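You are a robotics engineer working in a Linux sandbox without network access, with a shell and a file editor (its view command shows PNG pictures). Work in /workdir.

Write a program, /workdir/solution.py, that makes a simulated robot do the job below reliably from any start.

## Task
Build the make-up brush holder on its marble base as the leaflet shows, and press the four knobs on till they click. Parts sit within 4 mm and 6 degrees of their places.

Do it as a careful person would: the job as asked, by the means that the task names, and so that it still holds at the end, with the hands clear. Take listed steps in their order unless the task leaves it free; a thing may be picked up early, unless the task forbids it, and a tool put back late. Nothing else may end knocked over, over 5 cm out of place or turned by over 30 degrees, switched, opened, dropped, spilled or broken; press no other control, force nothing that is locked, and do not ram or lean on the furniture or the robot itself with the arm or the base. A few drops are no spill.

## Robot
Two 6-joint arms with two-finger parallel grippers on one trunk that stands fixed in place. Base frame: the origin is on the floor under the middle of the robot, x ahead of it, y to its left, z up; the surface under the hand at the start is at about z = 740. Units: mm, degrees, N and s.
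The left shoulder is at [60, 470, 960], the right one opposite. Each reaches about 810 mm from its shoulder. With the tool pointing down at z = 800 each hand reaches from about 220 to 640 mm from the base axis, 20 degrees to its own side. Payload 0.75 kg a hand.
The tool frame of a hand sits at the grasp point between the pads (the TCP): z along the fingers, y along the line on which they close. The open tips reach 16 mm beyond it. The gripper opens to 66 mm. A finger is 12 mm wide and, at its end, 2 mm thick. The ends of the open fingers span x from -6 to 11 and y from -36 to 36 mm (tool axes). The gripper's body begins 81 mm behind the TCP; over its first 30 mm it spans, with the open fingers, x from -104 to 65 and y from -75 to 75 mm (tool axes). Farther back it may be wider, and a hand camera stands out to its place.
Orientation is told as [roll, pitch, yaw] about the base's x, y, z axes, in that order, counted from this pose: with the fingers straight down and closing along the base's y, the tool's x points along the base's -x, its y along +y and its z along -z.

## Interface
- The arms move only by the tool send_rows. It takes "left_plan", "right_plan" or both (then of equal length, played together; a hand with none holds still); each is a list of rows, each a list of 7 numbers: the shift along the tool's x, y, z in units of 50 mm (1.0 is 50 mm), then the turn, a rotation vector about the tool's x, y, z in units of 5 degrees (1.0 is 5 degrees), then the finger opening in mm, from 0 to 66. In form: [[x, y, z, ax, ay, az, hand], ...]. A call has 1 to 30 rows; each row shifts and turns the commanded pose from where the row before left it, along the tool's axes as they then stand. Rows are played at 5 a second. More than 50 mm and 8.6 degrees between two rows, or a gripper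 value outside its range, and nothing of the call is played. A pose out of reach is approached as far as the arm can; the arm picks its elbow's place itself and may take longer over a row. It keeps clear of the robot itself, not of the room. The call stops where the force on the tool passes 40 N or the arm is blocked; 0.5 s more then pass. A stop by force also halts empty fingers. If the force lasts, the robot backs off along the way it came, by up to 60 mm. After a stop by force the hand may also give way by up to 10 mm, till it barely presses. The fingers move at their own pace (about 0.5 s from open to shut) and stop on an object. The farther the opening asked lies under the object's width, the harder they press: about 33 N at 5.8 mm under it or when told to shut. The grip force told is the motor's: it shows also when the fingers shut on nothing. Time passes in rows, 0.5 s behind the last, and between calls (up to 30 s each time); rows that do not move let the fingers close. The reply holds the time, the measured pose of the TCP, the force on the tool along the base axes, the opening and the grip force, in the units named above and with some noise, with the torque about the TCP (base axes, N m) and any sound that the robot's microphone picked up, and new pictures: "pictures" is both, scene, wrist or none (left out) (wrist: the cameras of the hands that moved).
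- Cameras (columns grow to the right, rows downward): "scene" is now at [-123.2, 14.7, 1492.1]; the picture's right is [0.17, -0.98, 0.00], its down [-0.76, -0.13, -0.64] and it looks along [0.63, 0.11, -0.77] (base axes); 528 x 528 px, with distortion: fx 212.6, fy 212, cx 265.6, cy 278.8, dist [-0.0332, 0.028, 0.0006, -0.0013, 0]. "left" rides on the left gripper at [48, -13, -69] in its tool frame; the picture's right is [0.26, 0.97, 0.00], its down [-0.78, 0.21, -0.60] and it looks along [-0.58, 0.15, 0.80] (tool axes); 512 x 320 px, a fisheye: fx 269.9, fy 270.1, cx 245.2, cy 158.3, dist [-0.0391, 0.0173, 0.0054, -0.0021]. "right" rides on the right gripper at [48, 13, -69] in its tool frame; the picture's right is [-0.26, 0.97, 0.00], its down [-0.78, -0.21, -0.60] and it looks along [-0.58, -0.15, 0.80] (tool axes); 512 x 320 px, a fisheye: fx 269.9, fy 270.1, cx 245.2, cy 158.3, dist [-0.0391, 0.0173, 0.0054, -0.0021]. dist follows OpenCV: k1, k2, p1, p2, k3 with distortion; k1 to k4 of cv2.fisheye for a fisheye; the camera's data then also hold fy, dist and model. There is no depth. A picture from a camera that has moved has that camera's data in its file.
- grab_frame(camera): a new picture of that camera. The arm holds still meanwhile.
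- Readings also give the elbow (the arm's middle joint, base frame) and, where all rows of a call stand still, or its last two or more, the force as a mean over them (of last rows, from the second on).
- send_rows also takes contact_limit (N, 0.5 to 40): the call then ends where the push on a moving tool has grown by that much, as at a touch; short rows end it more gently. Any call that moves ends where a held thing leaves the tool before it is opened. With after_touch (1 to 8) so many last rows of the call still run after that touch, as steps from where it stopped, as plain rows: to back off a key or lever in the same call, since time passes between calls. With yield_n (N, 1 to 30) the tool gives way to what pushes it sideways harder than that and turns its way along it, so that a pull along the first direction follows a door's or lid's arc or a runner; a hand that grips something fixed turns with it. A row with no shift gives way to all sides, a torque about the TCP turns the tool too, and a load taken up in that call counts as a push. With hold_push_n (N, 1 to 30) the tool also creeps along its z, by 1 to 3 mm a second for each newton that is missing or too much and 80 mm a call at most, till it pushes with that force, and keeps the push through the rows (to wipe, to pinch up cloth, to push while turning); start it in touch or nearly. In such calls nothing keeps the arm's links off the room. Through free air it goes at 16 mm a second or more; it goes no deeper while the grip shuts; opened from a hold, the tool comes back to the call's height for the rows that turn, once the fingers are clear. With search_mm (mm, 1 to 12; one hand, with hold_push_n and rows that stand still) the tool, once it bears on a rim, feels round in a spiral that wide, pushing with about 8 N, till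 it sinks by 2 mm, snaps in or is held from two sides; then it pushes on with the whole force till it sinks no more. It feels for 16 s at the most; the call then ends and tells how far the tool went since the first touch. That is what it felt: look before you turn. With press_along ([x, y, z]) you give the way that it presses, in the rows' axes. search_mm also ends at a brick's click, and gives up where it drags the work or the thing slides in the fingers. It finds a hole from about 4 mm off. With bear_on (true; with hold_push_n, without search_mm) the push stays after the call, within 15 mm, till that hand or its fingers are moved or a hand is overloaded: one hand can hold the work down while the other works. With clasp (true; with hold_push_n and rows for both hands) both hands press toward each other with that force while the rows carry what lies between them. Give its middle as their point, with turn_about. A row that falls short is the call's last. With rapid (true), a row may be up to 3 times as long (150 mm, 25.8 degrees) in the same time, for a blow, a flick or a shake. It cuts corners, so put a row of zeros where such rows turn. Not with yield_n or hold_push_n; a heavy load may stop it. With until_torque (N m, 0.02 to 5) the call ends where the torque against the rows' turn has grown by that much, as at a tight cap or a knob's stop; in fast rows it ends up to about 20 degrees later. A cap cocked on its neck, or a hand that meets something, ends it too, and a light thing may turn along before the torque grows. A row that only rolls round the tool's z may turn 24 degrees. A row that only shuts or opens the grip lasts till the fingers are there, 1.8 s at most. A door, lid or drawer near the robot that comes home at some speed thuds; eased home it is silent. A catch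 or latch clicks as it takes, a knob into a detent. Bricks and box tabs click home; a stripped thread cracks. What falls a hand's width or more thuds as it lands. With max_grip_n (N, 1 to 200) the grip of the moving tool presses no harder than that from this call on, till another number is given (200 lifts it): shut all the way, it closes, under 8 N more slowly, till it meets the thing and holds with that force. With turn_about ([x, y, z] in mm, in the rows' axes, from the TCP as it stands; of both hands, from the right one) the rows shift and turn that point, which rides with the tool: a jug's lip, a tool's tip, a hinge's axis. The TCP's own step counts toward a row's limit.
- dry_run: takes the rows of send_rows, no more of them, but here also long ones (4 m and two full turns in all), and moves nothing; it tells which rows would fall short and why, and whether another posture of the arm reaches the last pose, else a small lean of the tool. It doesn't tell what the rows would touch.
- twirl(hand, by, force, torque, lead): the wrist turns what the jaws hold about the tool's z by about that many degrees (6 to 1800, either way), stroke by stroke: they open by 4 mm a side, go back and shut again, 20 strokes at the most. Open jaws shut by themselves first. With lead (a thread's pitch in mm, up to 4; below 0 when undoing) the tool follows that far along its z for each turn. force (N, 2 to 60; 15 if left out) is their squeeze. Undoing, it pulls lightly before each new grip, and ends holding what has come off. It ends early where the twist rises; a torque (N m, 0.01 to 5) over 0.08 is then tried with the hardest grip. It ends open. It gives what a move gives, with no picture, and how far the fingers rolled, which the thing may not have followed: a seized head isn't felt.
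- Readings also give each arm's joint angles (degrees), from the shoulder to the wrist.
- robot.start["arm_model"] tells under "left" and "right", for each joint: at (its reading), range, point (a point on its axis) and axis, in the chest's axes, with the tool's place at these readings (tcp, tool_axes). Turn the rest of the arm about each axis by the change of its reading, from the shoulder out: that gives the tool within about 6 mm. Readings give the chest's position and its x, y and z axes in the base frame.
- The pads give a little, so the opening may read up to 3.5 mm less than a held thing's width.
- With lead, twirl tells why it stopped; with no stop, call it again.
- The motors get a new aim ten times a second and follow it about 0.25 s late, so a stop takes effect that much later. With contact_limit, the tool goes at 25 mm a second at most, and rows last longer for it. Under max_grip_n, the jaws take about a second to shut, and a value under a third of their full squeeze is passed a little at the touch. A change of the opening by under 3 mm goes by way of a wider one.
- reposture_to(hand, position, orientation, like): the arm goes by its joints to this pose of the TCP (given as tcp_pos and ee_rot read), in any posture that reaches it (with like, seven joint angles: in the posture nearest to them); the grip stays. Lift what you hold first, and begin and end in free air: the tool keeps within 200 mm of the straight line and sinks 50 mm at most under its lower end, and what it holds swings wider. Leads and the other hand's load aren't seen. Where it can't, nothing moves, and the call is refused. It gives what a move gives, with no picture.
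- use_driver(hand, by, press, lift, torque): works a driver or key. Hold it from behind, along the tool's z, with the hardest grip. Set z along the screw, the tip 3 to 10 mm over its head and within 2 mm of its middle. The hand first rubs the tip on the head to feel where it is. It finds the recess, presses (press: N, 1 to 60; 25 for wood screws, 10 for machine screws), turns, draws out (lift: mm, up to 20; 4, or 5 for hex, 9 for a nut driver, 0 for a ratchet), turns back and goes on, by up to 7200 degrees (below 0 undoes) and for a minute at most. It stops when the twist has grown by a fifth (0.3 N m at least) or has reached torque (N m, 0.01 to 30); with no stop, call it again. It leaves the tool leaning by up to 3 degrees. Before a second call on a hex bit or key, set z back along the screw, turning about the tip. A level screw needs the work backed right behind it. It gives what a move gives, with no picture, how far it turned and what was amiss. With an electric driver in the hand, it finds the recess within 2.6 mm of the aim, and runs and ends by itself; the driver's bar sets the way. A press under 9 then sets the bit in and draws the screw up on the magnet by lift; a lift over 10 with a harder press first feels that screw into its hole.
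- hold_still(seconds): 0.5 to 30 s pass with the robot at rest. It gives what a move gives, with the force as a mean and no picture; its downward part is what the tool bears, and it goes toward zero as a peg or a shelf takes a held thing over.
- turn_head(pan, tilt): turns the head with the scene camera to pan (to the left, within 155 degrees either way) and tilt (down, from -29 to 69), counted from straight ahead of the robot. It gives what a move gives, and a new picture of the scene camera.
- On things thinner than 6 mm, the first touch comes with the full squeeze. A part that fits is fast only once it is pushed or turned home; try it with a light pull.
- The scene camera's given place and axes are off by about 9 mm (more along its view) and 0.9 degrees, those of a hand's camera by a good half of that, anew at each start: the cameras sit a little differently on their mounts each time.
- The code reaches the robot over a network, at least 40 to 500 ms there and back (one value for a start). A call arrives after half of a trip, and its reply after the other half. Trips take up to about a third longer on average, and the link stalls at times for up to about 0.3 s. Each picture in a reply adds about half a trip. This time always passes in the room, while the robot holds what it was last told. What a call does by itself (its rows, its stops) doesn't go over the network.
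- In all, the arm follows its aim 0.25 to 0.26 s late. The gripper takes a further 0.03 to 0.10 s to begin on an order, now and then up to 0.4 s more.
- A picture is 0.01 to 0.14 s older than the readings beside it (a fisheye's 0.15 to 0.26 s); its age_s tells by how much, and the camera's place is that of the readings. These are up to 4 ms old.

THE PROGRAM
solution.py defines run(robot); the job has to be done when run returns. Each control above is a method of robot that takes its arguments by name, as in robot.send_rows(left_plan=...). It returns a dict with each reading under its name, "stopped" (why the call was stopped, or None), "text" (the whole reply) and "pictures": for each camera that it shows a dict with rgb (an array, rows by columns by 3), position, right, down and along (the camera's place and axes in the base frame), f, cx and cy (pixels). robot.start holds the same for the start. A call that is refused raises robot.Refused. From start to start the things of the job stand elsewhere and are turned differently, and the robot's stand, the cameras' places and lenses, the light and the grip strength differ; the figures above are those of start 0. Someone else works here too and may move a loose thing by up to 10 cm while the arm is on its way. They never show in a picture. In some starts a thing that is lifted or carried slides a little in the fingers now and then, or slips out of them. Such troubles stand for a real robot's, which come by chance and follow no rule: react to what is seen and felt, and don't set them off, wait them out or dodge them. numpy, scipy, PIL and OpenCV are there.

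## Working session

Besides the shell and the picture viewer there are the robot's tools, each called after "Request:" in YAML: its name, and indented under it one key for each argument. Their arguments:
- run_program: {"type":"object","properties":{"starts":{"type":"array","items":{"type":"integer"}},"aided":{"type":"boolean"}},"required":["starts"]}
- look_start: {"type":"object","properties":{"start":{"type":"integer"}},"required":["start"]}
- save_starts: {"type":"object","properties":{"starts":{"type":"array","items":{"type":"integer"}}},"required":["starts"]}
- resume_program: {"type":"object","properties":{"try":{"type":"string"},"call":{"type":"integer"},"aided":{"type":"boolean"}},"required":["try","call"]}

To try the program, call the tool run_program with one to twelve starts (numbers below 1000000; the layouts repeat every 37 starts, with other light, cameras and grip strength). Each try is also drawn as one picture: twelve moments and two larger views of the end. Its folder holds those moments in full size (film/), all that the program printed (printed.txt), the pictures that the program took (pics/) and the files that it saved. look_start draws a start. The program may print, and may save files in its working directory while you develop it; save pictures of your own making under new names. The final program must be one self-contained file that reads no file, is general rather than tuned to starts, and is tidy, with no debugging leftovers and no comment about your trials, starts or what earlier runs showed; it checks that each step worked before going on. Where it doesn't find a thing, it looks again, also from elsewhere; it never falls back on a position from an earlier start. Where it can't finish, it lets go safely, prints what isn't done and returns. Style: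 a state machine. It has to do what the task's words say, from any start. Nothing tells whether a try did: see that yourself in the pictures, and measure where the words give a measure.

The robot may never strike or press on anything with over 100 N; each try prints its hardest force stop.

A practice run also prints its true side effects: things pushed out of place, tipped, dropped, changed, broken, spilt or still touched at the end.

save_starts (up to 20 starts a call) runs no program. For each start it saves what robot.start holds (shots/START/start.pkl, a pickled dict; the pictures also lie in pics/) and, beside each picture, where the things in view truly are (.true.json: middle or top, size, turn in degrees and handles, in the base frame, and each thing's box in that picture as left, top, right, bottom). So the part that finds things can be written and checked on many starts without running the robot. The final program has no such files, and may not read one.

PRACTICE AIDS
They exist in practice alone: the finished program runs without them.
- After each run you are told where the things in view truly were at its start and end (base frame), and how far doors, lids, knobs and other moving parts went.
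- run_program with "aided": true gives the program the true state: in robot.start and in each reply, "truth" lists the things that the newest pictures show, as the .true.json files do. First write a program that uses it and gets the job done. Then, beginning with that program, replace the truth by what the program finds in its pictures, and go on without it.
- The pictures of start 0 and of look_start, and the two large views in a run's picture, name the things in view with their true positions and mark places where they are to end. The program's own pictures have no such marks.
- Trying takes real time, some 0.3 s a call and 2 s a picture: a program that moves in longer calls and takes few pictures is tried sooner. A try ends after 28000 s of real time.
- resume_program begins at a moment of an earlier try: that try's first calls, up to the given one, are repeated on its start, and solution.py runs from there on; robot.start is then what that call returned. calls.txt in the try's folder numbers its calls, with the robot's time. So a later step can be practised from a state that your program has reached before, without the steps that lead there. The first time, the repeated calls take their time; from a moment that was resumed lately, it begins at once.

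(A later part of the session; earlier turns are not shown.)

```bash
cd /workdir; sed -n 24,62p src/c_filter.py; cat src/d_hand.py src/e_plan.py
```

```text
        keep = values > 1e-9
        return vectors[:, keep] * np.sqrt(values[keep])

    def correct(self, change):
        for member in self.members:
            member.correct(change[member.slot])

    def save(self):
        return [member.local.copy() for member in self.members], self.cov.copy()

    def restore(self, saved):
        for member, local in zip(self.members, saved[0]):
            member.local = local.copy()
        self.cov = saved[1].copy()


class Body:
    """A frame whose pose in its parent's frame is uncertain."""

    def __init__(self, belief, name, shape=None):
        self.belief, self.name, self.shape = belief, name, shape
        self.slot = belief.join(self, 6)
        self.parent, self.local, self.found = None, np.eye(4), False

    def put(self, parent, local, sigmas):
        self.parent, self.local, self.found = parent, local, True
        self.belief.forget(self.slot, sigmas)

    def loosen(self, sigmas, about=None):
        """Adds doubt along the axes of this frame, or of the world pose given."""
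        A = np.eye(6) if about is None else adjoint(inverse(self.pose()) @ about)
        self.belief.cov[self.slot, self.slot] += A @ np.diag(np.square(sigmas)) @ A.T

    def fade(self, keep, sigmas):
        """Lets a small random offset drift on."""
        self.local = twist(keep * twist_of(self.local))
        self.belief.cov[self.slot, :] *= keep
        self.belief.cov[:, self.slot] *= keep
        self.loosen(np.sqrt(1 - keep ** 2) * np.asarray(sigmas))


# ---------------------------------------------------------------- the arms

class Trouble(Exception):
    """A step did not work."""


def between(A, B, step, angle):
    """Evenly spaced poses from A (left out) to B."""
    v = gap(A, B)
    count = int(max(1, np.ceil(norm(v[:3]) / step), np.ceil(norm(v[3:]) / angle)))
    return [nudged(A, v * k / count) for k in range(1, count + 1)]


class Hand:
    """One arm: its estimated true pose, and moves that allow for its sag and friction."""

    MOUNTS = {"left": frame([48, -13, -69], turn([-31.14, -23.97, 72.46])),
              "right": frame([48, 13, -69], turn([-25.67, -33.36, 100.8]))}
    MOUNT_SIGMAS = [2.7, 2.7, 7.0, 0.3, 0.35, 0.3]
    PLAY = [0.45, 0.45, 0.5, 0.12, 0.12, 0.08]
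    STIFFNESS = np.array([50, 265, 227, 10, 37, 10]) * RAD

    def __init__(self, rig, side):
        self.rig, self.side = rig, side
        shoulder = np.array(rig.robot.start["chest position"]) + (60, 470 if side == "left" else -470, 0)
        self.chain = Chain(rig.belief, shoulder)
        self.tool, self.camera = Body(rig.belief, "tool"), Body(rig.belief, "camera")
        self.tool.put(self.chain, np.eye(4), self.PLAY)
        self.camera.put(self.tool, self.MOUNTS[side], self.MOUNT_SIGMAS)
        self.reading = self.aim = read_pose(rig.robot.start, side)
        self.opening, self.load, self.fell_short = 66.0, None, False
        self.read(rig.robot.start)

    def read(self, reply):
        reading = read_pose(reply, self.side)
        moved = gap(self.reading, reading)
        self.tool.fade(np.exp(-norm(moved[:3]) / 150 - norm(moved[3:]) / 30 - 0.002), self.PLAY)
        self.reading, self.chain.q = reading, self.chain.solve(reading)
        self.width, self.force = reply[self.side + "_width"], np.array(reply[self.side + "_ft_force"])

    def pose(self):
        return self.tool.pose()

    def angles(self, T):
        """What the joints read when the tool truly stands at T."""
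        q = self.chain.solve(T @ inverse(self.tool.local))
        return q - self.chain.error(q)

    def aim_for(self, q, step, push):
        """The command that brings the joints, by the given step, to q and pushes there with a force."""
        loads = self.chain.loads(q)
        sag = np.array([0, 0.15 * loads[0], 0.1 * loads[1], 0, 0, 0])
        friction = np.array([0.08, 0.11 * abs(loads[0]), 0.45, 0.12, 0.15, 0.18])
        torque = push @ self.chain.jacobian(q, self.chain.forward(q)[:3, 3])[:3] / RAD / 1000
        strain = torque / self.STIFFNESS
        return self.chain.forward(q - sag + np.tanh((step + strain) / 0.08) * friction + strain)

    def rows_to(self, aim):
        rows = []
        for T in between(self.aim, aim, 45.0, 8.0):
            v = gap(self.aim, T).reshape(2, 3) @ self.aim[:3, :3]
            rows.append([*(v[0] / 50).tolist(), *(v[1] / 5).tolist(), float(self.opening)])
            self.aim = T
        return rows

    def send(self, rows, **options):
        for first in range(0, len(rows), 30):
            plan = {self.side + "_plan": rows[first:first + 30]}
            reply = self.rig.call("send_rows", pictures="none", **plan, **options)
            if reply["stopped"]:
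                self.aim = self.reading
                raise Trouble(f"the {self.side} arm was stopped: {reply['stopped']}")
            self.fell_short |= "out of reach" in reply["text"]

    def rows_for(self, angles, push):
        rows, last = [], self.chain.q
        for q, force in zip(angles, np.broadcast_to(push, (len(angles), 3))):
            rows += self.rows_to(self.aim_for(q, q - last, force))
            last = q
        return rows

    def can_play(self, angles):
        """Asks the robot whether the way is clear of its own body."""
        aim = self.aim
        rows = self.rows_for(angles[::-1][::1 + len(angles) // 14][::-1], np.zeros(3))
        self.aim = aim
        return "every row is in reach" in self.rig.robot.dry_run(**{self.side + "_plan": rows[:30]})["text"]

    def play(self, angles, push=(0, 0, 0), free=True):
        """Takes the joints through the given readings, one a row; in free air it learns from the miss."""
        self.fell_short = False
        self.send(self.rows_for(angles, push))
        miss = self.chain.q - angles[-1]
        if self.fell_short:
            self.aim = self.aim_for(self.chain.q, np.zeros(6), np.zeros(3))
        elif free:
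            gain = np.clip(abs(miss).max() / 1.5, 0.35, 0.9)
            self.aim = self.chain.forward(self.chain.solve(self.aim) + gain * miss)

    def glide(self, *poses, step=15.0, **options):
        """Moves in straight lines through true poses."""
        path = [self.pose()]
        for T in poses:
            path += between(path[-1], T, step, step / 3)
        self.play([self.angles(T) for T in path[1:]], **options)

    def settle(self, goal, tip=(0, 0, 0), slack=(0.7, 1.5), tries=6):
        """Corrects until a point of the tool is at its place, sideways and in height."""
        for _ in range(tries):
            miss = apply(goal, tip) - apply(self.pose(), tip)
            if norm(miss[:2]) < slack[0] and abs(miss[2]) < slack[1] and norm(gap(self.pose(), goal)[3:]) < 0.7:
                return
            self.glide(goal)

    def grip(self, opening, rows=2):
        self.opening = opening
        self.send([[0.0] * 6 + [float(opening)]] * rows)

    def jump(self, T):
        """Goes to a pose in free air by the robot's own planner, which also fixes the command."""
        angles = Rotation.from_matrix(T[:3, :3] @ DOWN).as_euler("xyz", degrees=True)
        self.rig.call("reposture_to", hand=self.side, position=T[:3, 3].tolist(), orientation=angles.tolist())
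        self.aim = T


class Rig:
    """The robot with its cameras, and the things that it knows of."""

    def __init__(self, robot):
        self.robot, self.belief, self.things, self.heard = robot, Belief(), [], ""
        self.left, self.right = self.hands = Hand(self, "left"), Hand(self, "right")
        self.add("deck", DECK).put(None, np.eye(4), np.zeros(6))

    def call(self, name, **arguments):
        reply = getattr(self.robot, name)(**arguments)
        for hand in self.hands:
            hand.read(reply)
        return reply

    def other(self, hand):
        return self.right if hand is self.left else self.left

    def add(self, name, shape):
        self.things.append(Body(self.belief, name, shape))
        return self.things[-1]

    def obstacles(self, *but):
        return [thing for thing in self.things if thing.found and thing not in but]

    def hulls(self, viewer=None, fingers=True):
        hulls = []
        for hand in self.hands:
            own = hand is viewer
            pieces = list(BODY_HULLS[:3] if own else BODY_HULLS)
            pieces += finger_hulls(hand.width) if fingers or not own else []
            hulls += [apply(hand.pose(), piece) for piece in pieces]
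        return hulls

    def look(self, hand):
        """A picture from the hand's camera, taken at rest."""
        plan = {hand.side + "_plan": [[0.0] * 6 + [float(hand.opening)]]}
        pic = self.call("send_rows", pictures="wrist", **plan)["pictures"][hand.side]
        return View(pic, hand.camera, self.obstacles(), self.hulls(hand))

    def calibrate(self, hand, pic):
        """Finds how the camera sits on its mount from the outline of the open fingers."""
        hand.tool.shape = fingers_shape(hand.width)
        return View(pic, hand.camera, [], self.hulls(hand, fingers=False)).fit([hand.tool], need=0.6)


# ---------------------------------------------------------------- finding room for the arms

def cloud_of(hulls, spacing):
    """Points spread over the edges and diagonals of convex pieces."""
    points = [np.linspace(a, b, int(norm(b - a) / spacing) + 2)
              for hull in map(np.array, hulls) for k, a in enumerate(hull) for b in hull[:k]]
    points = np.concatenate(points)
    return points[np.unique(np.round(points / (0.7 * spacing)), axis=0, return_index=True)[1]]


def corners_of(low, high):
    return np.array([(x, y, z) for x in (low[0], high[0]) for y in (low[1], high[1]) for z in (low[2], high[2])])


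BODY_CLOUD = cloud_of(BODY_HULLS, 22.0)
FINGER_CLOUD = np.r_[cloud_of(FINGER_HULLS[:1], 7.0), cloud_of(FINGER_HULLS[1:], 16.0)]


def hand_cloud(width):
    finger = FINGER_CLOUD + (0, width / 2, 0)
    return np.r_[finger, finger * (1, -1, 1), BODY_CLOUD]


def clearance(points, things, enough=40.0):
    """The least distance from the points to the things."""
    least, low, high = enough, points.min(0) - enough, points.max(0) + enough
    for thing in things:
        T, boxes = thing.pose(), np.array(thing.shape.boxes, float)
        span = apply(T, corners_of(boxes[:, 0].min(0), boxes[:, 1].max(0)))
        near = points[((points > span.min(0) - least) & (points < span.max(0) + least)).all(1)]
        if len(near):
            P = apply(inverse(T), near)
            outside = np.maximum(boxes[:, None, 0] - P, P - boxes[:, None, 1])
            depth = np.minimum(outside.max(-1), 0)
            least = min(least, (np.linalg.norm(np.maximum(outside, 0), axis=-1) + depth).min())
    return least


def arm_spheres(hand, T):
    """Centres and radii of balls that hold the forearm and the hand."""
    _, joints, _ = hand.chain.walk(hand.chain.solve(T))
    on_hand = np.array([(0, 0, -160, 42), (0, 0, -110, 45), (0, -50, -95, 36), (0, 50, -95, 36), (-72, 0, -108, 48),
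                        (45, 0, -78, 38), (0, -30, -50, 38), (0, 30, -50, 38), (0, -22, -5, 26), (0, 22, -5, 26)])
    forearm = np.c_[np.linspace(joints[2], joints[3], 7), np.full(7, 50.0)]
    return np.r_[forearm, np.c_[apply(T, on_hand[:, :3]), on_hand[:, 3]]]


def arm_gap(first, second):
    apart = np.linalg.norm(first[:, None, :3] - second[None, :, :3], axis=-1)
    return (apart - first[:, None, 3] - second[None, :, 3]).min()


def ease(hand, T):
    """How many degrees the arm has to spare at this pose; below 0 it is out of reach."""
    q = hand.angles(T)
    return min((q - hand.chain.LOWEST).min(), (hand.chain.HIGHEST - q).min())


def room(hand, T, width, things, load=None):
    """The clearance that the hand, and its load, have at this pose."""
    points = hand_cloud(width)
    if load is not None:
        points = np.r_[points, apply(load.local, load.shape.cloud())]
    points = apply(T, points)
    return min(clearance(points, things), points[:, 2].min() - TABLE_Z + 4)


def route(hand, goal):
    """Joint readings that lead to a true pose, over or round what is in the way; None if there are none."""
    rig, chain = hand.rig, hand.chain
    other, things = rig.other(hand), rig.obstacles(hand.load)
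    spheres = arm_spheres(other, other.pose())
    start, end = chain.q, hand.angles(goal)
    distance = gap(hand.pose(), goal)
    count = int(max(2, norm(distance[:3]) / 22, abs(end - start).max() / 6))

    def margin(q):
        T = chain.forward(q + chain.error(q))
        return min(room(hand, T, hand.width, things, hand.load), arm_gap(arm_spheres(hand, T), spheres))

    ends = margin(start), margin(end)
    for rise, pull in ((0, 0), (40, 0), (40, 50), (90, 0), (90, 50), (90, 110), (150, 60), (150, 130), (220, 160)):
        steps = count + int(norm([rise, pull]) / 14)
        path = []
        for t in np.linspace(0, 1, steps + 1)[1:]:
            T = chain.forward(start + (3 - 2 * t) * t * t * (end - start))
            inward = unit((chain.shoulder - T[:3, 3]) * (1, 1, 0))
            q = chain.solve(shifted(T, min(1, 4 * t, 4 - 4 * t) * (rise * UP + pull * inward)))
            wanted = min(22.0, ends[0] - 1 + 60 * t, ends[1] - 1 + 60 * (1 - t))
            if q[2] < min(chain.LOWEST[2], start[2], end[2]) - 1 or q[4] < 8 or margin(q) < wanted:
                break
            path.append(q)
        if len(path) == steps and hand.can_play(path):
            return path
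    return None


def travel(hand, goal):
    """Takes the hand through free air to a true pose; the other arm gives way if it has to."""
    path, other = route(hand, goal), hand.rig.other(hand)
    if not path and other.load is None and norm(other.pose()[:2, 3] - other.chain.shoulder[:2]) > 300:
        rest(other)
        path = route(hand, goal)
    if not path:
        raise Trouble(f"no free way for the {hand.side} arm")
    hand.play(path)


def sight_pose(hand, target, heading, tilt, distance, off_axis=42.0):
    """The tool's pose from which its camera sees the target between the open fingers."""
    R, eye = hand_axes(heading, tilt), hand.camera.local[:3, 3]
    line = unit(np.array([-np.sin(off_axis * RAD), -eye[1] / 110, np.cos(off_axis * RAD)]))
    return frame(target - R @ (eye + distance * line), R)


def lookouts(hand, points, distance, pitch, avoid=(), merit=None):
    """Poses from which the hand's camera sees the points, clear of the other arm's poses; best first."""
    rig, target = hand.rig, np.mean(points, 0)
    other, things = rig.other(hand), rig.obstacles(hand.load)
    taken = [arm_spheres(other, T) for T in (other.pose(), *avoid)]
    outward, options = bearing(target - hand.chain.shoulder), []
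    for swing in range(-105, 106, 15):
        for steeper in (-10, 0, 10, 20, 32):
            for farther in (0, 30, 70, 120, 200):
                view = 90 - pitch - steeper
                off_axis = min(42.0, max(view + 5, 25))
                T = sight_pose(hand, target, outward + swing, view - off_axis, distance + farther, off_axis)
                eye = (T @ hand.camera.local)[:3, 3]
                score = -abs(steeper) / 20 - farther / 50 - abs(swing) / 200 + (merit(eye) if merit else 0)
                options.append((norm(gap(hand.pose(), T)[:3]) / 400 - score, len(options), T, eye))
    heapq.heapify(options)
    while options:
        cost, index, T, eye = heapq.heappop(options)
        if eye is None:
            if min(arm_gap(arm_spheres(hand, T), spheres) for spheres in taken) > 25:
                if room(hand, T, 66.0, things, hand.load) > 25:
                    yield T
        elif ease(hand, T) > 3:
            heapq.heappush(options, (cost + 4 * blocked(eye, points, things).mean(), index, T, None))


def go_look(hand, points, distance, pitch, avoid=(), merit=None):
    """Takes the hand, wide open, to where it sees the points."""
    for T in itertools.islice(lookouts(hand, np.reshape(points, (-1, 3)), distance, pitch, avoid, merit), 0, 12, 2):
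        if norm(gap(hand.pose(), T)[:3]) < 8 and norm(gap(hand.pose(), T)[3:]) < 3:
            return
        path = route(hand, T)
        if path:
            hand.opening = 66.0
            hand.play(path)
            return
    raise Trouble(f"no place from which the {hand.side} hand can look")


def rest(hand):
    """Draws the hand back to its own side."""
    outward = -1 if hand is hand.rig.left else 1
    travel(hand, frame(hand.chain.shoulder + (250, 130 * outward, 40), hand_axes(25 * outward)))
```

```bash
cd /workdir; cat src/f_parts.py src/g_fit.py tmp/e8.py tmp/dbg.py; sed -n 1,200p tmp/e7.py; cat dev/tw.py dev/build.py
```

```text
# ---------------------------------------------------------------- the parts and how they are held

QUARTERS = (0, 90, 180, 270)
TILTS = (0, 15, 25, 32, 39, 46)


class Kind:
    """A sort of part. Grasps are (cost, tool pose in the part's frame); entry is its way into the seat."""

    def __init__(self, name, shape, side, width, opening, entry, grasps):
        self.name, self.shape, self.side = name, shape, side
        self.width, self.opening, self.entry, self.grasps = width, opening, entry, grasps


def pinch(point, heading, tilt, pad=(4, 0, 16)):
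    """The tool's pose with a point of its pads, by default the tip, at the given point."""
    return frame(point, hand_axes(heading, tilt)) @ frame(-np.array(pad))


def plate_grasps(height, offset):
    return [(0.2 * abs(tilt), frame(yaw=yaw) @ pinch((-offset, 0, height - 19), 0, tilt))
            for yaw in (0, 180) for tilt in (0, -12, 12, -24, 24)]


POST_GRASPS = [(0.15 * tilt + 0.05 * (z - 70), pinch((0, 0, z), yaw, tilt, (3, 0, 7)))
               for yaw in QUARTERS for tilt in TILTS for z in (70, 82)]
FRAME_GRASPS = [(0.15 * tilt, frame(yaw=yaw) @ pinch((0, 45.5 * side, -3), 0, tilt, (5, 0, 16)))
                for yaw in QUARTERS for side in (-1, 1) for tilt in TILTS]
KNOB_GRASPS = [(0.15 * tilt, pinch((0, 0, 3.5), yaw, tilt, (3, 0, 15))) for yaw in range(0, 360, 20) for tilt in TILTS]

WHITE = Kind("white divider", plate_shape(DIVIDER_SIZE, OFF_WHITE, (40, 80)), "left", 2.0, 22, 8, plate_grasps(80, 19))
TEAL = Kind("teal divider", plate_shape(DIVIDER_SIZE, OFF_TEAL, (0, 40)), "left", 2.0, 22, 80, plate_grasps(80, 19))
POST = Kind("post", post_shape(), "right", 15.2, 32, 12, POST_GRASPS)
PANE = Kind("pink pane", plate_shape(PANE_SIZE, OFF_PINK), "left", 2.0, 22, 100, plate_grasps(83, 18))
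FRAME = Kind("top frame", frame_shape(), "right", 16.4, 32, 17, FRAME_GRASPS)
KNOB = Kind("knob", knob_shape(), "right", 16.6, 32, 11, KNOB_GRASPS)

POST_TOP = POST_BODY - SOCKET_DEPTH


def backed(T, distance):
    return T @ raised(-distance)


def plan_move(hand, kind, part, seats):
    """The best score, grasp and seat (a world pose) for taking the part to one of the seats."""
    things, best = hand.rig.obstacles(part), (-np.inf, None, None)
    for cost, grasp in sorted(kind.grasps, key=lambda option: option[0]):
        G = part.pose() @ grasp
        spare = min(ease(hand, G), ease(hand, shifted(G, 60 * UP)) + 5, 18)
        if spare < 0 or 6 + 0.6 * spare - cost < best[0]:
            continue
        free = min(6, *(room(hand, backed(G, back), kind.opening, things) for back in (0, 25, 50)))
        for index, seat in enumerate(seats):
            X = seat @ grasp
            both = min(spare, ease(hand, X), ease(hand, shifted(X, (kind.entry + 12) * UP)) + 3)
            score = 0.6 * both - cost - abs(hand.angles(X)[5]) / 60
            if both > 0 and score + free > best[0]:
                least = min(free, room(hand, X, kind.width + 10, things))
                if least > -0.5 and score + least > best[0]:
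                    best = score + least, grasp, index
    return best


def holds(hand, kind):
    return abs(hand.width - kind.width) < (1.2 if kind.width < 5 else 2.5)


def pick(hand, kind, part, grasp):
    """Takes the part, lifts it clear and finds how it sits in the fingers."""
    rig = hand.rig
    hand.opening = kind.opening + 14
    travel(hand, backed(part.pose() @ grasp, 60))
    part.loosen([0.7, 0.7, 0.3, 0.5, 0.5, 0.5])
    if not rig.look(hand).fit([part]):
        raise Trouble(f"the {kind.name} is not where it was")
    hand.opening = kind.opening
    hand.glide(backed(part.pose() @ grasp, 28))
    if not rig.look(hand).fit([part], need=0.3):
        raise Trouble(f"the {kind.name} is not where it was")
    hand.settle(backed(part.pose() @ grasp, 28), slack=(1.8, 2.5))
    hand.glide(part.pose() @ grasp, step=7)
    hand.settle(part.pose() @ grasp, slack=(1.2, 1.5), tries=2)
    hand.grip(0, 3)
    if not holds(hand, kind):
        raise Trouble(f"the fingers missed the {kind.name}")
    offset = twist_of(inverse(hand.pose()) @ part.pose() @ grasp) * (1, 0, 1, 0, kind is not KNOB, 0)
    part.put(hand.tool, twist(offset) @ inverse(grasp), np.zeros(6))
    part.loosen([0.8, 0.25, 0.8, 0.6, 1.5, 0.6], about=hand.pose())
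    hand.load, start = part, hand.pose()
    hand.play([hand.angles(shifted(start, z * UP)) for z in (3, 7, 12, 18, 26, 36, 45)], free=False)


# ---------------------------------------------------------------- seating a part

def corner_pose(corner, tilt, inset, height):
    """A part tilted so that the given corner is lowest, and drawn back from that corner's walls."""
    sign = np.sign(corner[:2])
    return frame((*(-sign * inset), height)) @ about(corner, (-sign[1] * tilt[1], sign[0] * tilt[0], 0))


class Fitter:
    """Brings the part in a hand into its seat. Poses are those of the part, in the seat's frame."""

    def __init__(self, hand, kind, base, seat, mates):
        self.hand, self.kind, self.base, self.seat, self.mates = hand, kind, base, seat, mates
        self.rig, self.part, self.watcher = hand.rig, hand.load, hand.rig.other(hand)

    def world(self):
        return self.base.pose() @ self.seat

    def tool(self, X):
        return self.world() @ X @ inverse(self.part.local)

    def pose(self, body=None):
        return inverse(self.world()) @ (body or self.part).pose()

    def height(self, point=(0, 0, 0)):
        return apply(self.pose(), point)[2]

    def arrive(self, points):
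        """Sets the other hand to watch the given points of the seat, then brings the part over it."""
        over = raised(self.kind.entry + 12)
        go_look(self.watcher, apply(self.world(), points), 160, 38, [self.tool(over), self.tool(np.eye(4))])
        travel(self.hand, self.tool(over))
        self.look(slide=2.0)

    def look(self, slide=0.3):
        self.base.loosen([0.3, 0.3, 0, 0, 0, 0.3])
        self.part.loosen([slide, 0.1, slide, 0.2, slide + 0.2, 0.2], about=self.hand.pose())
        for mate in self.mates:
            mate.loosen([0.1, 0.1, 0, 0.5, 0.5, 0.2])
        for hand in (self.watcher, self.hand):
            view = self.rig.look(hand)
            for group in ([self.base], [self.part], self.mates):
                if group:
                    view.fit(group, need=0.3)

    def hover(self, X, point=(0, 0, 0), slack=0.8):
        self.hand.glide(self.tool(X), step=8)
        self.hand.settle(self.tool(X), apply(self.part.local, point), (slack, 1.2), tries=4)

    def press(self, *poses, step=1.5, force=0.0):
        self.hand.glide(*map(self.tool, poses), step=step, push=-force * UP, free=False)

    def trace(self, poses, force=0.0):
        """Goes through the poses, one a row."""
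        self.hand.play([self.hand.angles(self.tool(X)) for X in poses], push=-force * UP, free=False)

    def lift(self, height):
        self.press(raised(height - self.height()) @ self.pose(), step=5)

def begin(robot):
    rig=Rig(robot);from_truth(rig,robot.start['truth']);N=lambda n:[t for t in rig.things if t.name==n];base=N('marble base')[0]
    for h in rig.hands:rig.calibrate(h,robot.start['pictures'][h.side]);h.jump(frame([300,300*(1 if h.side=='left' else -1),1000],hand_axes(0)))
    for h in rig.hands[::-1]:
        go_look(h,base.place()+UP,220,45);rig.look(h).fit([base]);rest(h)
    return rig,*rig.hands,base,N
def fetch(rig,base,kind,parts,seats,mates,points):
    hand=rig.left if kind.side=='left' else rig.right
    part=[p for p in parts if p.parent is None][0]
    sc,g,i=plan_move(hand,kind,part,[base.pose()@S for S in seats]);note('PLAN',kind.name,sc,lean_of(g@frame(R=DOWN)))
    pick(hand,kind,part,g);flush_view();note('picked',hand.width)
    f=Fitter(hand,kind,base,seats[i],mates);f.arrive(points);note('width',hand.width);return f
def leave(f):
    hand,part=f.hand,f.part
    hand.glide(hand.pose(),free=False);hand.grip(f.kind.width+12,2);part.join(f.base);hand.load=None;part.loosen([.5,.5,.5,1.5,1.5,1.5])
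    hand.glide(backed(hand.pose(),45),step=7,free=False)
    for h in (f.watcher,hand):v=f.rig.look(h);v.fit([f.base]);v.fit([part],need=.3)
    flush_view();note('LEFT',f.kind.name,foff(f));part.seat=f.seat
def zig(make,h0,h1,amp,n=16):
    return [make(amp*(0,1,0,-1)[k%4],h0+(h1-h0)*k/n) for k in range(1,n+1)]
def white_try(f,v):
    sx=np.sign(inverse(f.part.local)[0,3]);sy=1
    p=np.array([38.5*sx,1.5*sy,0]);roll=8*(v%2);j=1.2*(v%2)
    E=lambda i,j,h,t=4,r=roll:corner_pose(p,(t,r),np.array([i,j]),8+h)
    f.hover(E(3,j,2.5),p,.5 if v==0 else .9)
    if v==0:f.press(E(3,0,-4))
    elif v==1:f.press(E(3,j,-1.5));f.press(E(3,-1.5,-3),step=.8)
    else:f.trace(zig(lambda y,h:E(3,j*.5+y,h),2,-4,1.3))
    first=f.height(p)
    if first>6.3:return 'miss %.1f'%first
    f.press(E(-1.5,0,-4,4,0),E(-1.5,0,-5,0,0),step=1.2);f.press(raised(-2));f.look(1)
    return 'OK' if max(f.height(p),f.height(-p))<1.5 else 'hang %.1f %.1f'%(f.height(p),f.height(-p))
def teal_try(f,v):
    w=f.mates[0];at=lambda z:apply(f.pose(w),(0,0,z))*(1,1,0)
    a=(0,3)[v%2]
    f.hover(frame(at(80)+(a,0,83)),slack=.6)
    if v<2:f.press(frame(at(80)+(a,0,75)))
    else:f.trace(zig(lambda y,h:frame(at(80)+(a,y,h)),82,75,1.3))
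    if f.height()>78:return 'miss1 %.1f'%f.height()
    f.press(frame(at(40)+(a,0,43)),step=4)
    if v%2==0:f.look()
    c=at(40)
    for k in range(3):
        if v%2:f.trace([frame(c+(x,0,h)) for x,h in zip(np.linspace(3,-5,14)*(-1)**k,np.linspace(41,36,14))])
        else:f.trace([frame(c+((1+k)*1.2*np.cos(i*1.05),(1+k*.3)*np.sin(i*1.05),42-i*.35)) for i in range(20)])
        if f.height()<37.8:break
        f.press(frame(c+(0,0,43)))
    else:return 'miss2'
    f.press(raised(11),step=4)
    for m in range(3):
        f.trace([frame((0,0,10-i*.6),turn((0,(m+.5)*np.sin(i*.8),(m+1)*(0,1,0,-1)[i%4]))) for i in range(13)])
        if f.height()<5.5:break
        f.press(raised(11))
    else:return 'miss3'
    f.press(raised(-2));f.look(1)
    return ('OK %d %d'%(k,m)) if f.height()<1.5 else 'hang'
def post_try(f,v):
    s=np.sign(apply(inverse(f.world()),f.hand.chain.walk(f.hand.chain.q)[1][3])[:2])
    cs=[np.r_[s*m*7.85,0] for m in((1,1),(1,-1),(-1,1),(-1,-1))]
    wr=unit(apply(inverse(f.world()),f.hand.chain.walk(f.hand.chain.q)[1][3])*(1,1,0))
    p=max(cs,key=lambda c:c@wr+min(ease(f.hand,f.tool(corner_pose(c,(6,6),2.5,15))),8))
    E=lambda i,h,t=6:corner_pose(p,(t,t),i,12+h)
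    f.hover(E(2.5,3),p,1);f.press(E(2.5,-2));f.press(E(-1.5,-3),step=1);f.press(E(-1,-6,4))
    if f.height(p)>9.5:return 'miss'
    f.press(raised(3),raised(-2),step=2)
    return 'OK' if f.height()<2 else 'hang'
def pane_try(f,v):
    sx=np.sign(inverse(f.part.local)[0,3]);p=np.array([39.5*sx,1.5,0])
    def mouth():
        a,b=sorted((apply(f.pose(m),(0,0,95)) for m in f.mates),key=lambda x:x[0])
        return frame((a+b)/2*(1,1,0),yaw=bearing(b-a))
    E=lambda i,j,h,t=3,y=0:mouth()@about(p,(0,0,y))@corner_pose(p,(t,0),np.array([i,j]),83+h)
    f.hover(E(.3,0,21,0),p,1);f.hover(E(.7,0,3),p,1);f.look();f.hover(E(.7,0,2.5),p,.5)
    if v%2==0:f.press(E(.7,0,-3.5))
    else:f.trace(zig(lambda y,h:E(.7,y,h),2,-3.5,1.1))
    if f.height(p)>81.3:return 'miss1 %.1f'%f.height(p)
    for k in range(3):
        if v<2:f.press(E(-1,0,-4,3,(0,.7,-.7)[k]),E(-1,0,-6,0,(0,.7,-.7)[k]),step=1)
        else:f.trace([E(-1,0,-4-i/8,3-i*3/16,(0,1,0,-1)[i%4]) for i in range(17)])
        if f.height()<80.5:break
        f.press(E(0,0,-4,4.5))
    else:return 'miss2'
    f.press(raised(60),step=3)
    if f.height()>64:return 'stuck'
    f.press(raised(-2),step=6);f.look(1)
    return 'OK %d'%k if abs(f.height())<1.5 else 'hang'
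def flat_try(f,v):
    e=f.kind.entry
    f.hover(raised(e+3),slack=.8);f.look();f.hover(raised(e+3),slack=.7);f.press(raised(e-6))
    if f.height()>e-3:return 'miss'
    f.press(raised(-2),step=2);f.look(1);return 'OK %.1f'%f.height()
def drill(f,fn,vs,extra=6):
    for n in range(len(vs)+extra):
        v=vs[n%len(vs)];r=fn(f,v);note('RES',f.kind.name,v,r)
        if r.startswith('OK') and n>=len(vs)-1:return
        f.lift(f.kind.entry+8)
        if not r.startswith('OK') or f.kind in(TEAL,PANE):f.look(1)
    raise Trouble('drill')
def run(robot):
  ROBOT[0]=robot
  try:
    k=variant('e8');note('variant',k);rig,L,R,base,N=begin(robot)
    vs=[(k+i)%4 for i in range(4)]
    if k<5:
        f=fetch(rig,base,WHITE,N('white divider'),[frame([0,0,-8],yaw=a) for a in QUARTERS],[],[[-37,0,10],[37,0,10]]);drill(f,white_try,vs*2);leave(f);w=f.part
        checkpoint(rig,'white in')
        f=fetch(rig,base,TEAL,N('teal divider'),[w.seat@frame(yaw=a) for a in(90,270)],[w],[[0,0,80],[0,0,40],[0,0,10]]);drill(f,teal_try,vs);leave(f)
        return
    cs=sorted(CORNERS,key=lambda c:-norm(apply(base.pose(),[*c,0])-R.chain.shoulder))
    if k<10:cs=[cs[0],cs[1+k%2]]
    posts=[]
    for c in cs:
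        f=fetch(rig,base,POST,N('post'),[frame([*c,-12],yaw=a) for a in QUARTERS],[],[[0,0,13],[0,0,32]]);drill(f,post_try,[0]);leave(f);posts.append(f.part)
    checkpoint(rig,'posts in')
    if k<10:
        m=(cs[0]+cs[1])/2;rest(R)
        f=fetch(rig,base,PANE,N('pink pane'),[frame([*m,0],yaw=bearing(m)+a) for a in(90,270)],posts,[[-38,0,85],[38,0,85]]);drill(f,pane_try,vs);leave(f)
        return
    f=fetch(rig,base,FRAME,N('top frame'),[frame([0,0,83],yaw=a) for a in QUARTERS],posts,[[*c,18] for c in CORNERS]);drill(f,flat_try,[0,0]);leave(f);fr=f.part
    checkpoint(rig,'frame in')
    for c,post in list(zip(cs,posts))[:2]:
        kn=sorted(N('knob'),key=lambda b:norm(b.place()-R.chain.shoulder))
        f=fetch(rig,base,KNOB,kn,[frame([*c,89],yaw=a) for a in range(0,360,20)],[post,fr],[[0,0,8],[0,0,25]]);drill(f,flat_try,[0])
        for force in(3,6,9,12,16,20,25):
            f.press(raised(-2),force=force);t=LOG[-1]['reply']['text'];note('force',force,f.hand.force,[x for x in t.split('\n') if 'click' in x or 'sound' in x or 'hear' in x],{a:b for a,b in LOG[-1]['reply'].items() if 'sound' in a or 'hear' in a})
            if 'click' in t:break
        f.press(raised(0));f.look(1);leave(f)
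  except Exception:flush_view();note(traceback.format_exc()[-500:])
  finally:dump()
import pickle,time
np.set_printoptions(precision=2,suppress=True,linewidth=170)
LOG=[]
_call=Rig.call
def _logged(self,name,**a):
    r=_call(self,name,**a)
    LOG.append(dict(name=name,args=a,reply={k:v for k,v in r.items() if k!='pictures'},aim={h.side:h.aim for h in self.hands},pose={h.side:h.pose() for h in self.hands},tag=TAG[0]))
    return r
Rig.call=_logged
TAG=['']
def dump():pickle.dump(LOG,open('log.pkl','wb'))
NV=[0]
def draw(view,bodies,name='',s=2):
    im=cv2.resize(view.pic['rgb'][...,::-1].copy(),None,fx=s,fy=s,interpolation=cv2.INTER_CUBIC)
    uv,n,c,share,sl,own=view.edges(bodies)
    for p,sh in zip(uv,share):
        cv2.circle(im,tuple(int(v) for v in ((p+.5)*s-.5)*16),10,(0,255,0) if sh>0.04 else (255,128,0),-1,cv2.LINE_AA,4)
    if view.pic['model']=='fisheye':im=im[::-1,::-1].copy()
    cv2.putText(im,'%d %s'%(NV[0],name),(5,20),0,.6,(0,255,255),1)
    cv2.imwrite('v%03d.jpg'%NV[0],im);NV[0]+=1
KINDS={'pink pane':PANE,'white divider':WHITE,'teal divider':TEAL,'grooved post':POST,'top frame':FRAME,'pearl knob':KNOB}
def from_truth(rig,truth):
    for t in truth:
        if t['name'] in KINDS or t['name']=='marble base':
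            top=t['name']=='marble base';b=rig.add(t['name'] if top else KINDS[t['name']].name,base_shape() if top else KINDS[t['name']].shape);lean=2 if 'pane' in t['name'] or 'divider' in t['name'] else 0.2
            b.put(None,frame([*t['centre'][:2],t['foot_top_z'][top]],yaw=t['yaw']),[1.5,1.5,.5,lean,.1,1])
import sys,types,io
_m=types.ModuleType(__name__)
class _P(pickle.Pickler):
    def persistent_id(self,o):
        if o is ROBOT[0]:return 'robot'
        if isinstance(o,type) and o.__module__==__name__:return 'c:'+o.__name__
class _U(pickle.Unpickler):
    def persistent_load(self,i):return ROBOT[0] if i=='robot' else globals()[i[2:]]
ROBOT=[None];CALL0=[0]
def checkpoint(obj,name):
    n=CALL0[0]+len(LOG)+DRY[0]
    _P(open('ck_%04d.pkl'%n,'wb')).dump((obj,n,NV[0]));note('== checkpoint',name,'call',n)
def restore(path):
    obj,CALL0[0],NV[0]=_U(open(path,'rb')).load();return obj
DRY=[0]
_can=Hand.can_play
def _cp(self,a):
    DRY[0]+=1;ok=_can(self,a)
    if not ok:note('  dry run refused',self.side,self.chain.forward(a[-1])[:3,3])
    return ok
Hand.can_play=_cp
import os,traceback
def variant(tag):
    os.makedirs('/tmp/var',exist_ok=True)
    for k in range(99):
        try:os.mkdir('/tmp/var/%s_%d'%(tag,k));return k
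        except FileExistsError:pass
_F=open('log.txt','w')
def note(*a):print(*a,file=_F,flush=True)
def now():return '[%d %.0fs]'%(CALL0[0]+len(LOG)+DRY[0],LOG[-1]['reply']['t'] if LOG else 0)
_fit=View.fit
VIEW=[None,[],[]]
def flush_view():
    if VIEW[0] is not None:
        note('   see',NV[0]-1,*VIEW[2]);VIEW[:]=None,[],[]
def _lfit(self,bodies,*a,**k):
    self.surprise=-1;ok=_fit(self,bodies,*a,**k)
    if bodies[0].name=='tool':return ok
    if VIEW[0] is not self:flush_view();VIEW[0]=self;VIEW[2].append(getattr(self,'who',''))
    else:NV[0]-=1
    VIEW[1]+=bodies;VIEW[2].append('%s %s %.1f '%(bodies[0].name[:5],'ok' if ok else 'FAIL',self.surprise)+' '.join('%.2f/%d'%self.support[b] for b in bodies)+';')
    draw(self,VIEW[1],getattr(self,'who',''));return ok
View.fit=_lfit
_look=Rig.look
def _llook(self,hand):
    flush_view();v=_look(self,hand);v.who=hand.side[0];return v
Rig.look=_llook
def foff(f,p=(0,0,0)):return np.r_[apply(f.pose(),p)-p,turn_of(f.pose()[:3,:3])].round(1)
def logged(cls,name,after):
    old=getattr(cls,name)
    def new(self,*a,**k):
        r=old(self,*a,**k);flush_view();note(now(),name,*after(self,r,a));return r
    setattr(cls,name,new)
for _n in('look','hover','press','trace'):logged(Fitter,_n,lambda f,r,a,n=_n:(foff(f),)+((f.part.spread(f.base)[:3],*[twist_of(f.pose(m)).round(1) for m in f.mates]) if n=='look' else ()))

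def posts(robot,k):
    rig,L,R,base,N=begin(robot)
    part=N('grooved post')[0]
    c=sorted(CORNERS,key=lambda c:-norm(apply(base.pose(),[*c,0])-R.chain.shoulder))[k//2]
    g,S=plan(rig,R,part,'post',[frame([*c,-12],yaw=k) for k in range(0,360,90)],12)
    pick(rig,R,part,'post',g)
    v=insert(rig,R,part,'post',S,12,[]);tool,off,look,up,seat=[v[k] for k in('tool','off','look','up','seat')]
    f=k%2;print('wrist dir',unit(apply(inverse(seat()),R.chain.walk(R.chain.q)[1][3])),'f',f)
    for trial in range(8):
        sx,sy=((1,1),(1,-1),(-1,1),(-1,-1))[trial%4]
        p=np.array([7.85*sx,7.85*sy,0]);E=lambda i,h,t=6:tool(corner_pose(p,(t,t),i,12+h))
        if ease(R,E(2.5,3))<0:continue
        R.glide(E(2.5,3));R.settle(E(2.5,3),tip=apply(part.local,p),slack=(1,1.2));o=[off(p)[:3]]
        R.glide(E(2.5,-1.5),step=1.5,free=False);o+=[off(p)[:3]]
        R.glide(E(-1.5,-3),step=1,free=False,push=-f*UP);o+=[off(p)[:3]]
        R.glide(E(-1,-6,4),step=1.5,free=False,push=-f*UP);o+=[off(p)[:3]]
        if off(p)[2]<9.5:
            R.glide(tool(up(3)),tool(up(-1)),step=2,free=False,push=-2*UP);o+=[off()]
        print('RES',sx,sy,*o)
        R.glide(shifted(R.pose(),(20-off()[2])*UP),step=4,free=False);R.glide(tool(up(20)))
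        if trial%2==0:look()
def white(robot,k):
    rig,L,R,base,N=begin(robot)
    part=N('white divider')[0];g,S=plan(rig,L,part,'white',[frame([0,0,-8],yaw=k) for k in range(0,360,90)],8)
    pick(rig,L,part,'white',g)
    v=insert(rig,L,part,'white',S,8,[]);tool,off,look,up,seat=[v[k] for k in('tool','off','look','up','seat')]
    roll=(0,8)[k%2];f=(1,2)[k//2%2];print('roll',roll,'f',f,'wrist dir',unit(apply(inverse(seat()),L.chain.walk(L.chain.q)[1][3])),'shoulder',unit(apply(inverse(seat()),L.chain.shoulder)))
    for trial in range(8):
        sx,sy=np.sign(g[0,3]),(1,-1)[trial%2]
        p=np.array([38.5*sx,1.5*sy,0]);E=lambda i,j,h,t=4,r=roll:tool(corner_pose(p,(t,r),np.array([i,j]),8+h))
        j=1.5
        L.glide(E(3,j,3));L.settle(E(3,j,3),tip=apply(part.local,p),slack=(.8,1.2));o=[off(p)[:3]]
        L.glide(E(3,j,-1),step=1.5,free=False);o+=[off(p)[:3]]
        L.glide(E(3,-2,-2),step=.8,free=False,push=-f*UP);o+=[off(p)[:3]]
        L.glide(E(-1.5,0,-3,4,0),step=1,free=False,push=-f*UP);o+=[off(p)[:3]]
        if off(p)[2]<6.5:
            L.glide(E(-1.5,0,-4,0,0),tool(up(-1)),step=1.5,free=False,push=-3*UP);o+=[off()]
        print('RES',sx,sy,*o)
        L.glide(shifted(L.pose(),(16-off()[2])*UP),step=4,free=False);L.glide(tool(up(16)))
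        if trial%2==0:look()
def drag(robot,k):
    rig,L,R,base,N=begin(robot)
    travel(L,find_lookout(L,np.array([base.place()+UP]),170,55));see(rig,L,[base])
    goal=np.array([400,base.place()[1],757.]);best=(-1e9,)
    for a in range(0,360,90):
      for y in(-44,44):
        for hd in(90,-90):
          for t in(0,12,24):
            g=frame(yaw=a)@frame([56.1,y,-6],hand_axes(hd,t))@frame([-4,0,-16]);G=base.pose()@g
            e=min(ease(L,G),ease(L,shifted(G,goal-base.place())))
            sc=min(e,15)-t*.3-norm(G[:2,3]-goal[:2])*.2
            if e>0 and sc>best[0]:best=(sc,g,e,t)
    g=best[1];print('drag',best[2:]);G=lambda b=0:base.pose()@g@frame([0,0,-b])
    L.opening=30;travel(L,G(50));see(rig,L,[base]);L.opening=18;L.glide(G(14));see(rig,L,[base]);L.settle(G(14),slack=(1,1.5));L.glide(G(),step=4,free=False);print(gap(G(),L.pose()))
    L.grip(0,5);print('width',L.width)
    base.join(L.tool);d=goal-base.place();d[2]=0
    L.glide(shifted(L.pose(),d),step=8,free=False);print('after',base.place(),L.force,L.width,yaw_of(base.pose()))
    L.glide(L.pose(),free=False);L.grip(16,3);base.join(None);base.loosen([5,5,.5,.1,.1,8]);L.glide(shifted(L.pose(),50*UP),step=6,free=False)
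    L.grip(66);see(rig,L,[base]);print(base.place(),yaw_of(base.pose()));travel(L,rest(L))
def run(robot):
  ROBOT[0]=robot
  try:
    if robot.start['truth'][0]['centre'][0]>330:drag(robot,0)
    else:
        k=variant('e7');print('variant',k)
        posts(robot,k) if k<6 else white(robot,k-6)
  finally:dump()
import sys,pickle,time,types;sys.path[:0]=['dev']
import core
from core import *
from mont import mont
np.set_printoptions(precision=2,suppress=True,linewidth=170)
def overlay(view,bodies,s=2):
    im=cv2.resize(view.pic['rgb'][...,::-1].copy(),None,fx=s,fy=s,interpolation=cv2.INTER_CUBIC)
    uv,n,c,share,sl,own=view.edges(bodies)
    for p,sh in zip(uv,share):
        cv2.circle(im,tuple(int(v) for v in ((p+.5)*s-.5)*16),12,(0,255,0) if sh>0.04 else (255,128,0),-1,cv2.LINE_AA,4)
    return im[::-1,::-1].copy() if view.pic['model']=='fisheye' else im
def alltruth(st,log):
    T=[]
    for r in [st]+[l[-1] for l in log]:
        for t in r.get('truth') or []:
            if not any(t['name']==u['name'] and norm(np.array(t['centre'])-u['centre'])<10 for u in T):T.append(t)
    return T
def offline(st):
    rig=Rig(types.SimpleNamespace(start=st))
    for h in rig.hands:rig.calibrate(h,st['pictures'][h.side])
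    return rig
def shapes():return {'marble base':(base_shape(),1),'pink pane':(plate_shape(PANE_SIZE,OFF_PINK),0),'white divider':(plate_shape(DIVIDER_SIZE,OFF_WHITE,(40,80)),0),'teal divider':(plate_shape(DIVIDER_SIZE,OFF_TEAL,(0,40)),0),'grooved post':(post_shape(),0),'top frame':(frame_shape(),0),'pearl knob':(knob_shape(),0)}
def from_truth(rig,truth,sig=.5):
    SH=shapes()
    for t in truth:
        if t['name'] in SH:
            sh,top=SH[t['name']];b=rig.add(t['name'],sh);lean=2 if 'pane' in t['name'] or 'divider' in t['name'] else 0.1
            b.put(None,frame([*t['centre'][:2],t['foot_top_z'][top]],yaw=t['yaw']),[sig+lean*.3,sig+lean*.7,.4,lean,.1,.5]);b.truth=t
def view_of(rig,r,side):
    for h in rig.hands:h.read(r)
    h=rig.left if side=='left' else rig.right
    return View(r['pictures'][side],h.camera,rig.obstacles(),rig.hulls(h))
import sys,glob
parts=sorted(glob.glob('/workdir/src/[a-z]_*.py'))
s=''.join(open(p).read() for p in parts)
open('/workdir/dev/core.py','w').write(s)
if len(sys.argv)>1:
    open('/workdir/solution.py','w').write(s+''.join('\n\n'+open(p).read() for p in sys.argv[1:] if p!='final'))
```

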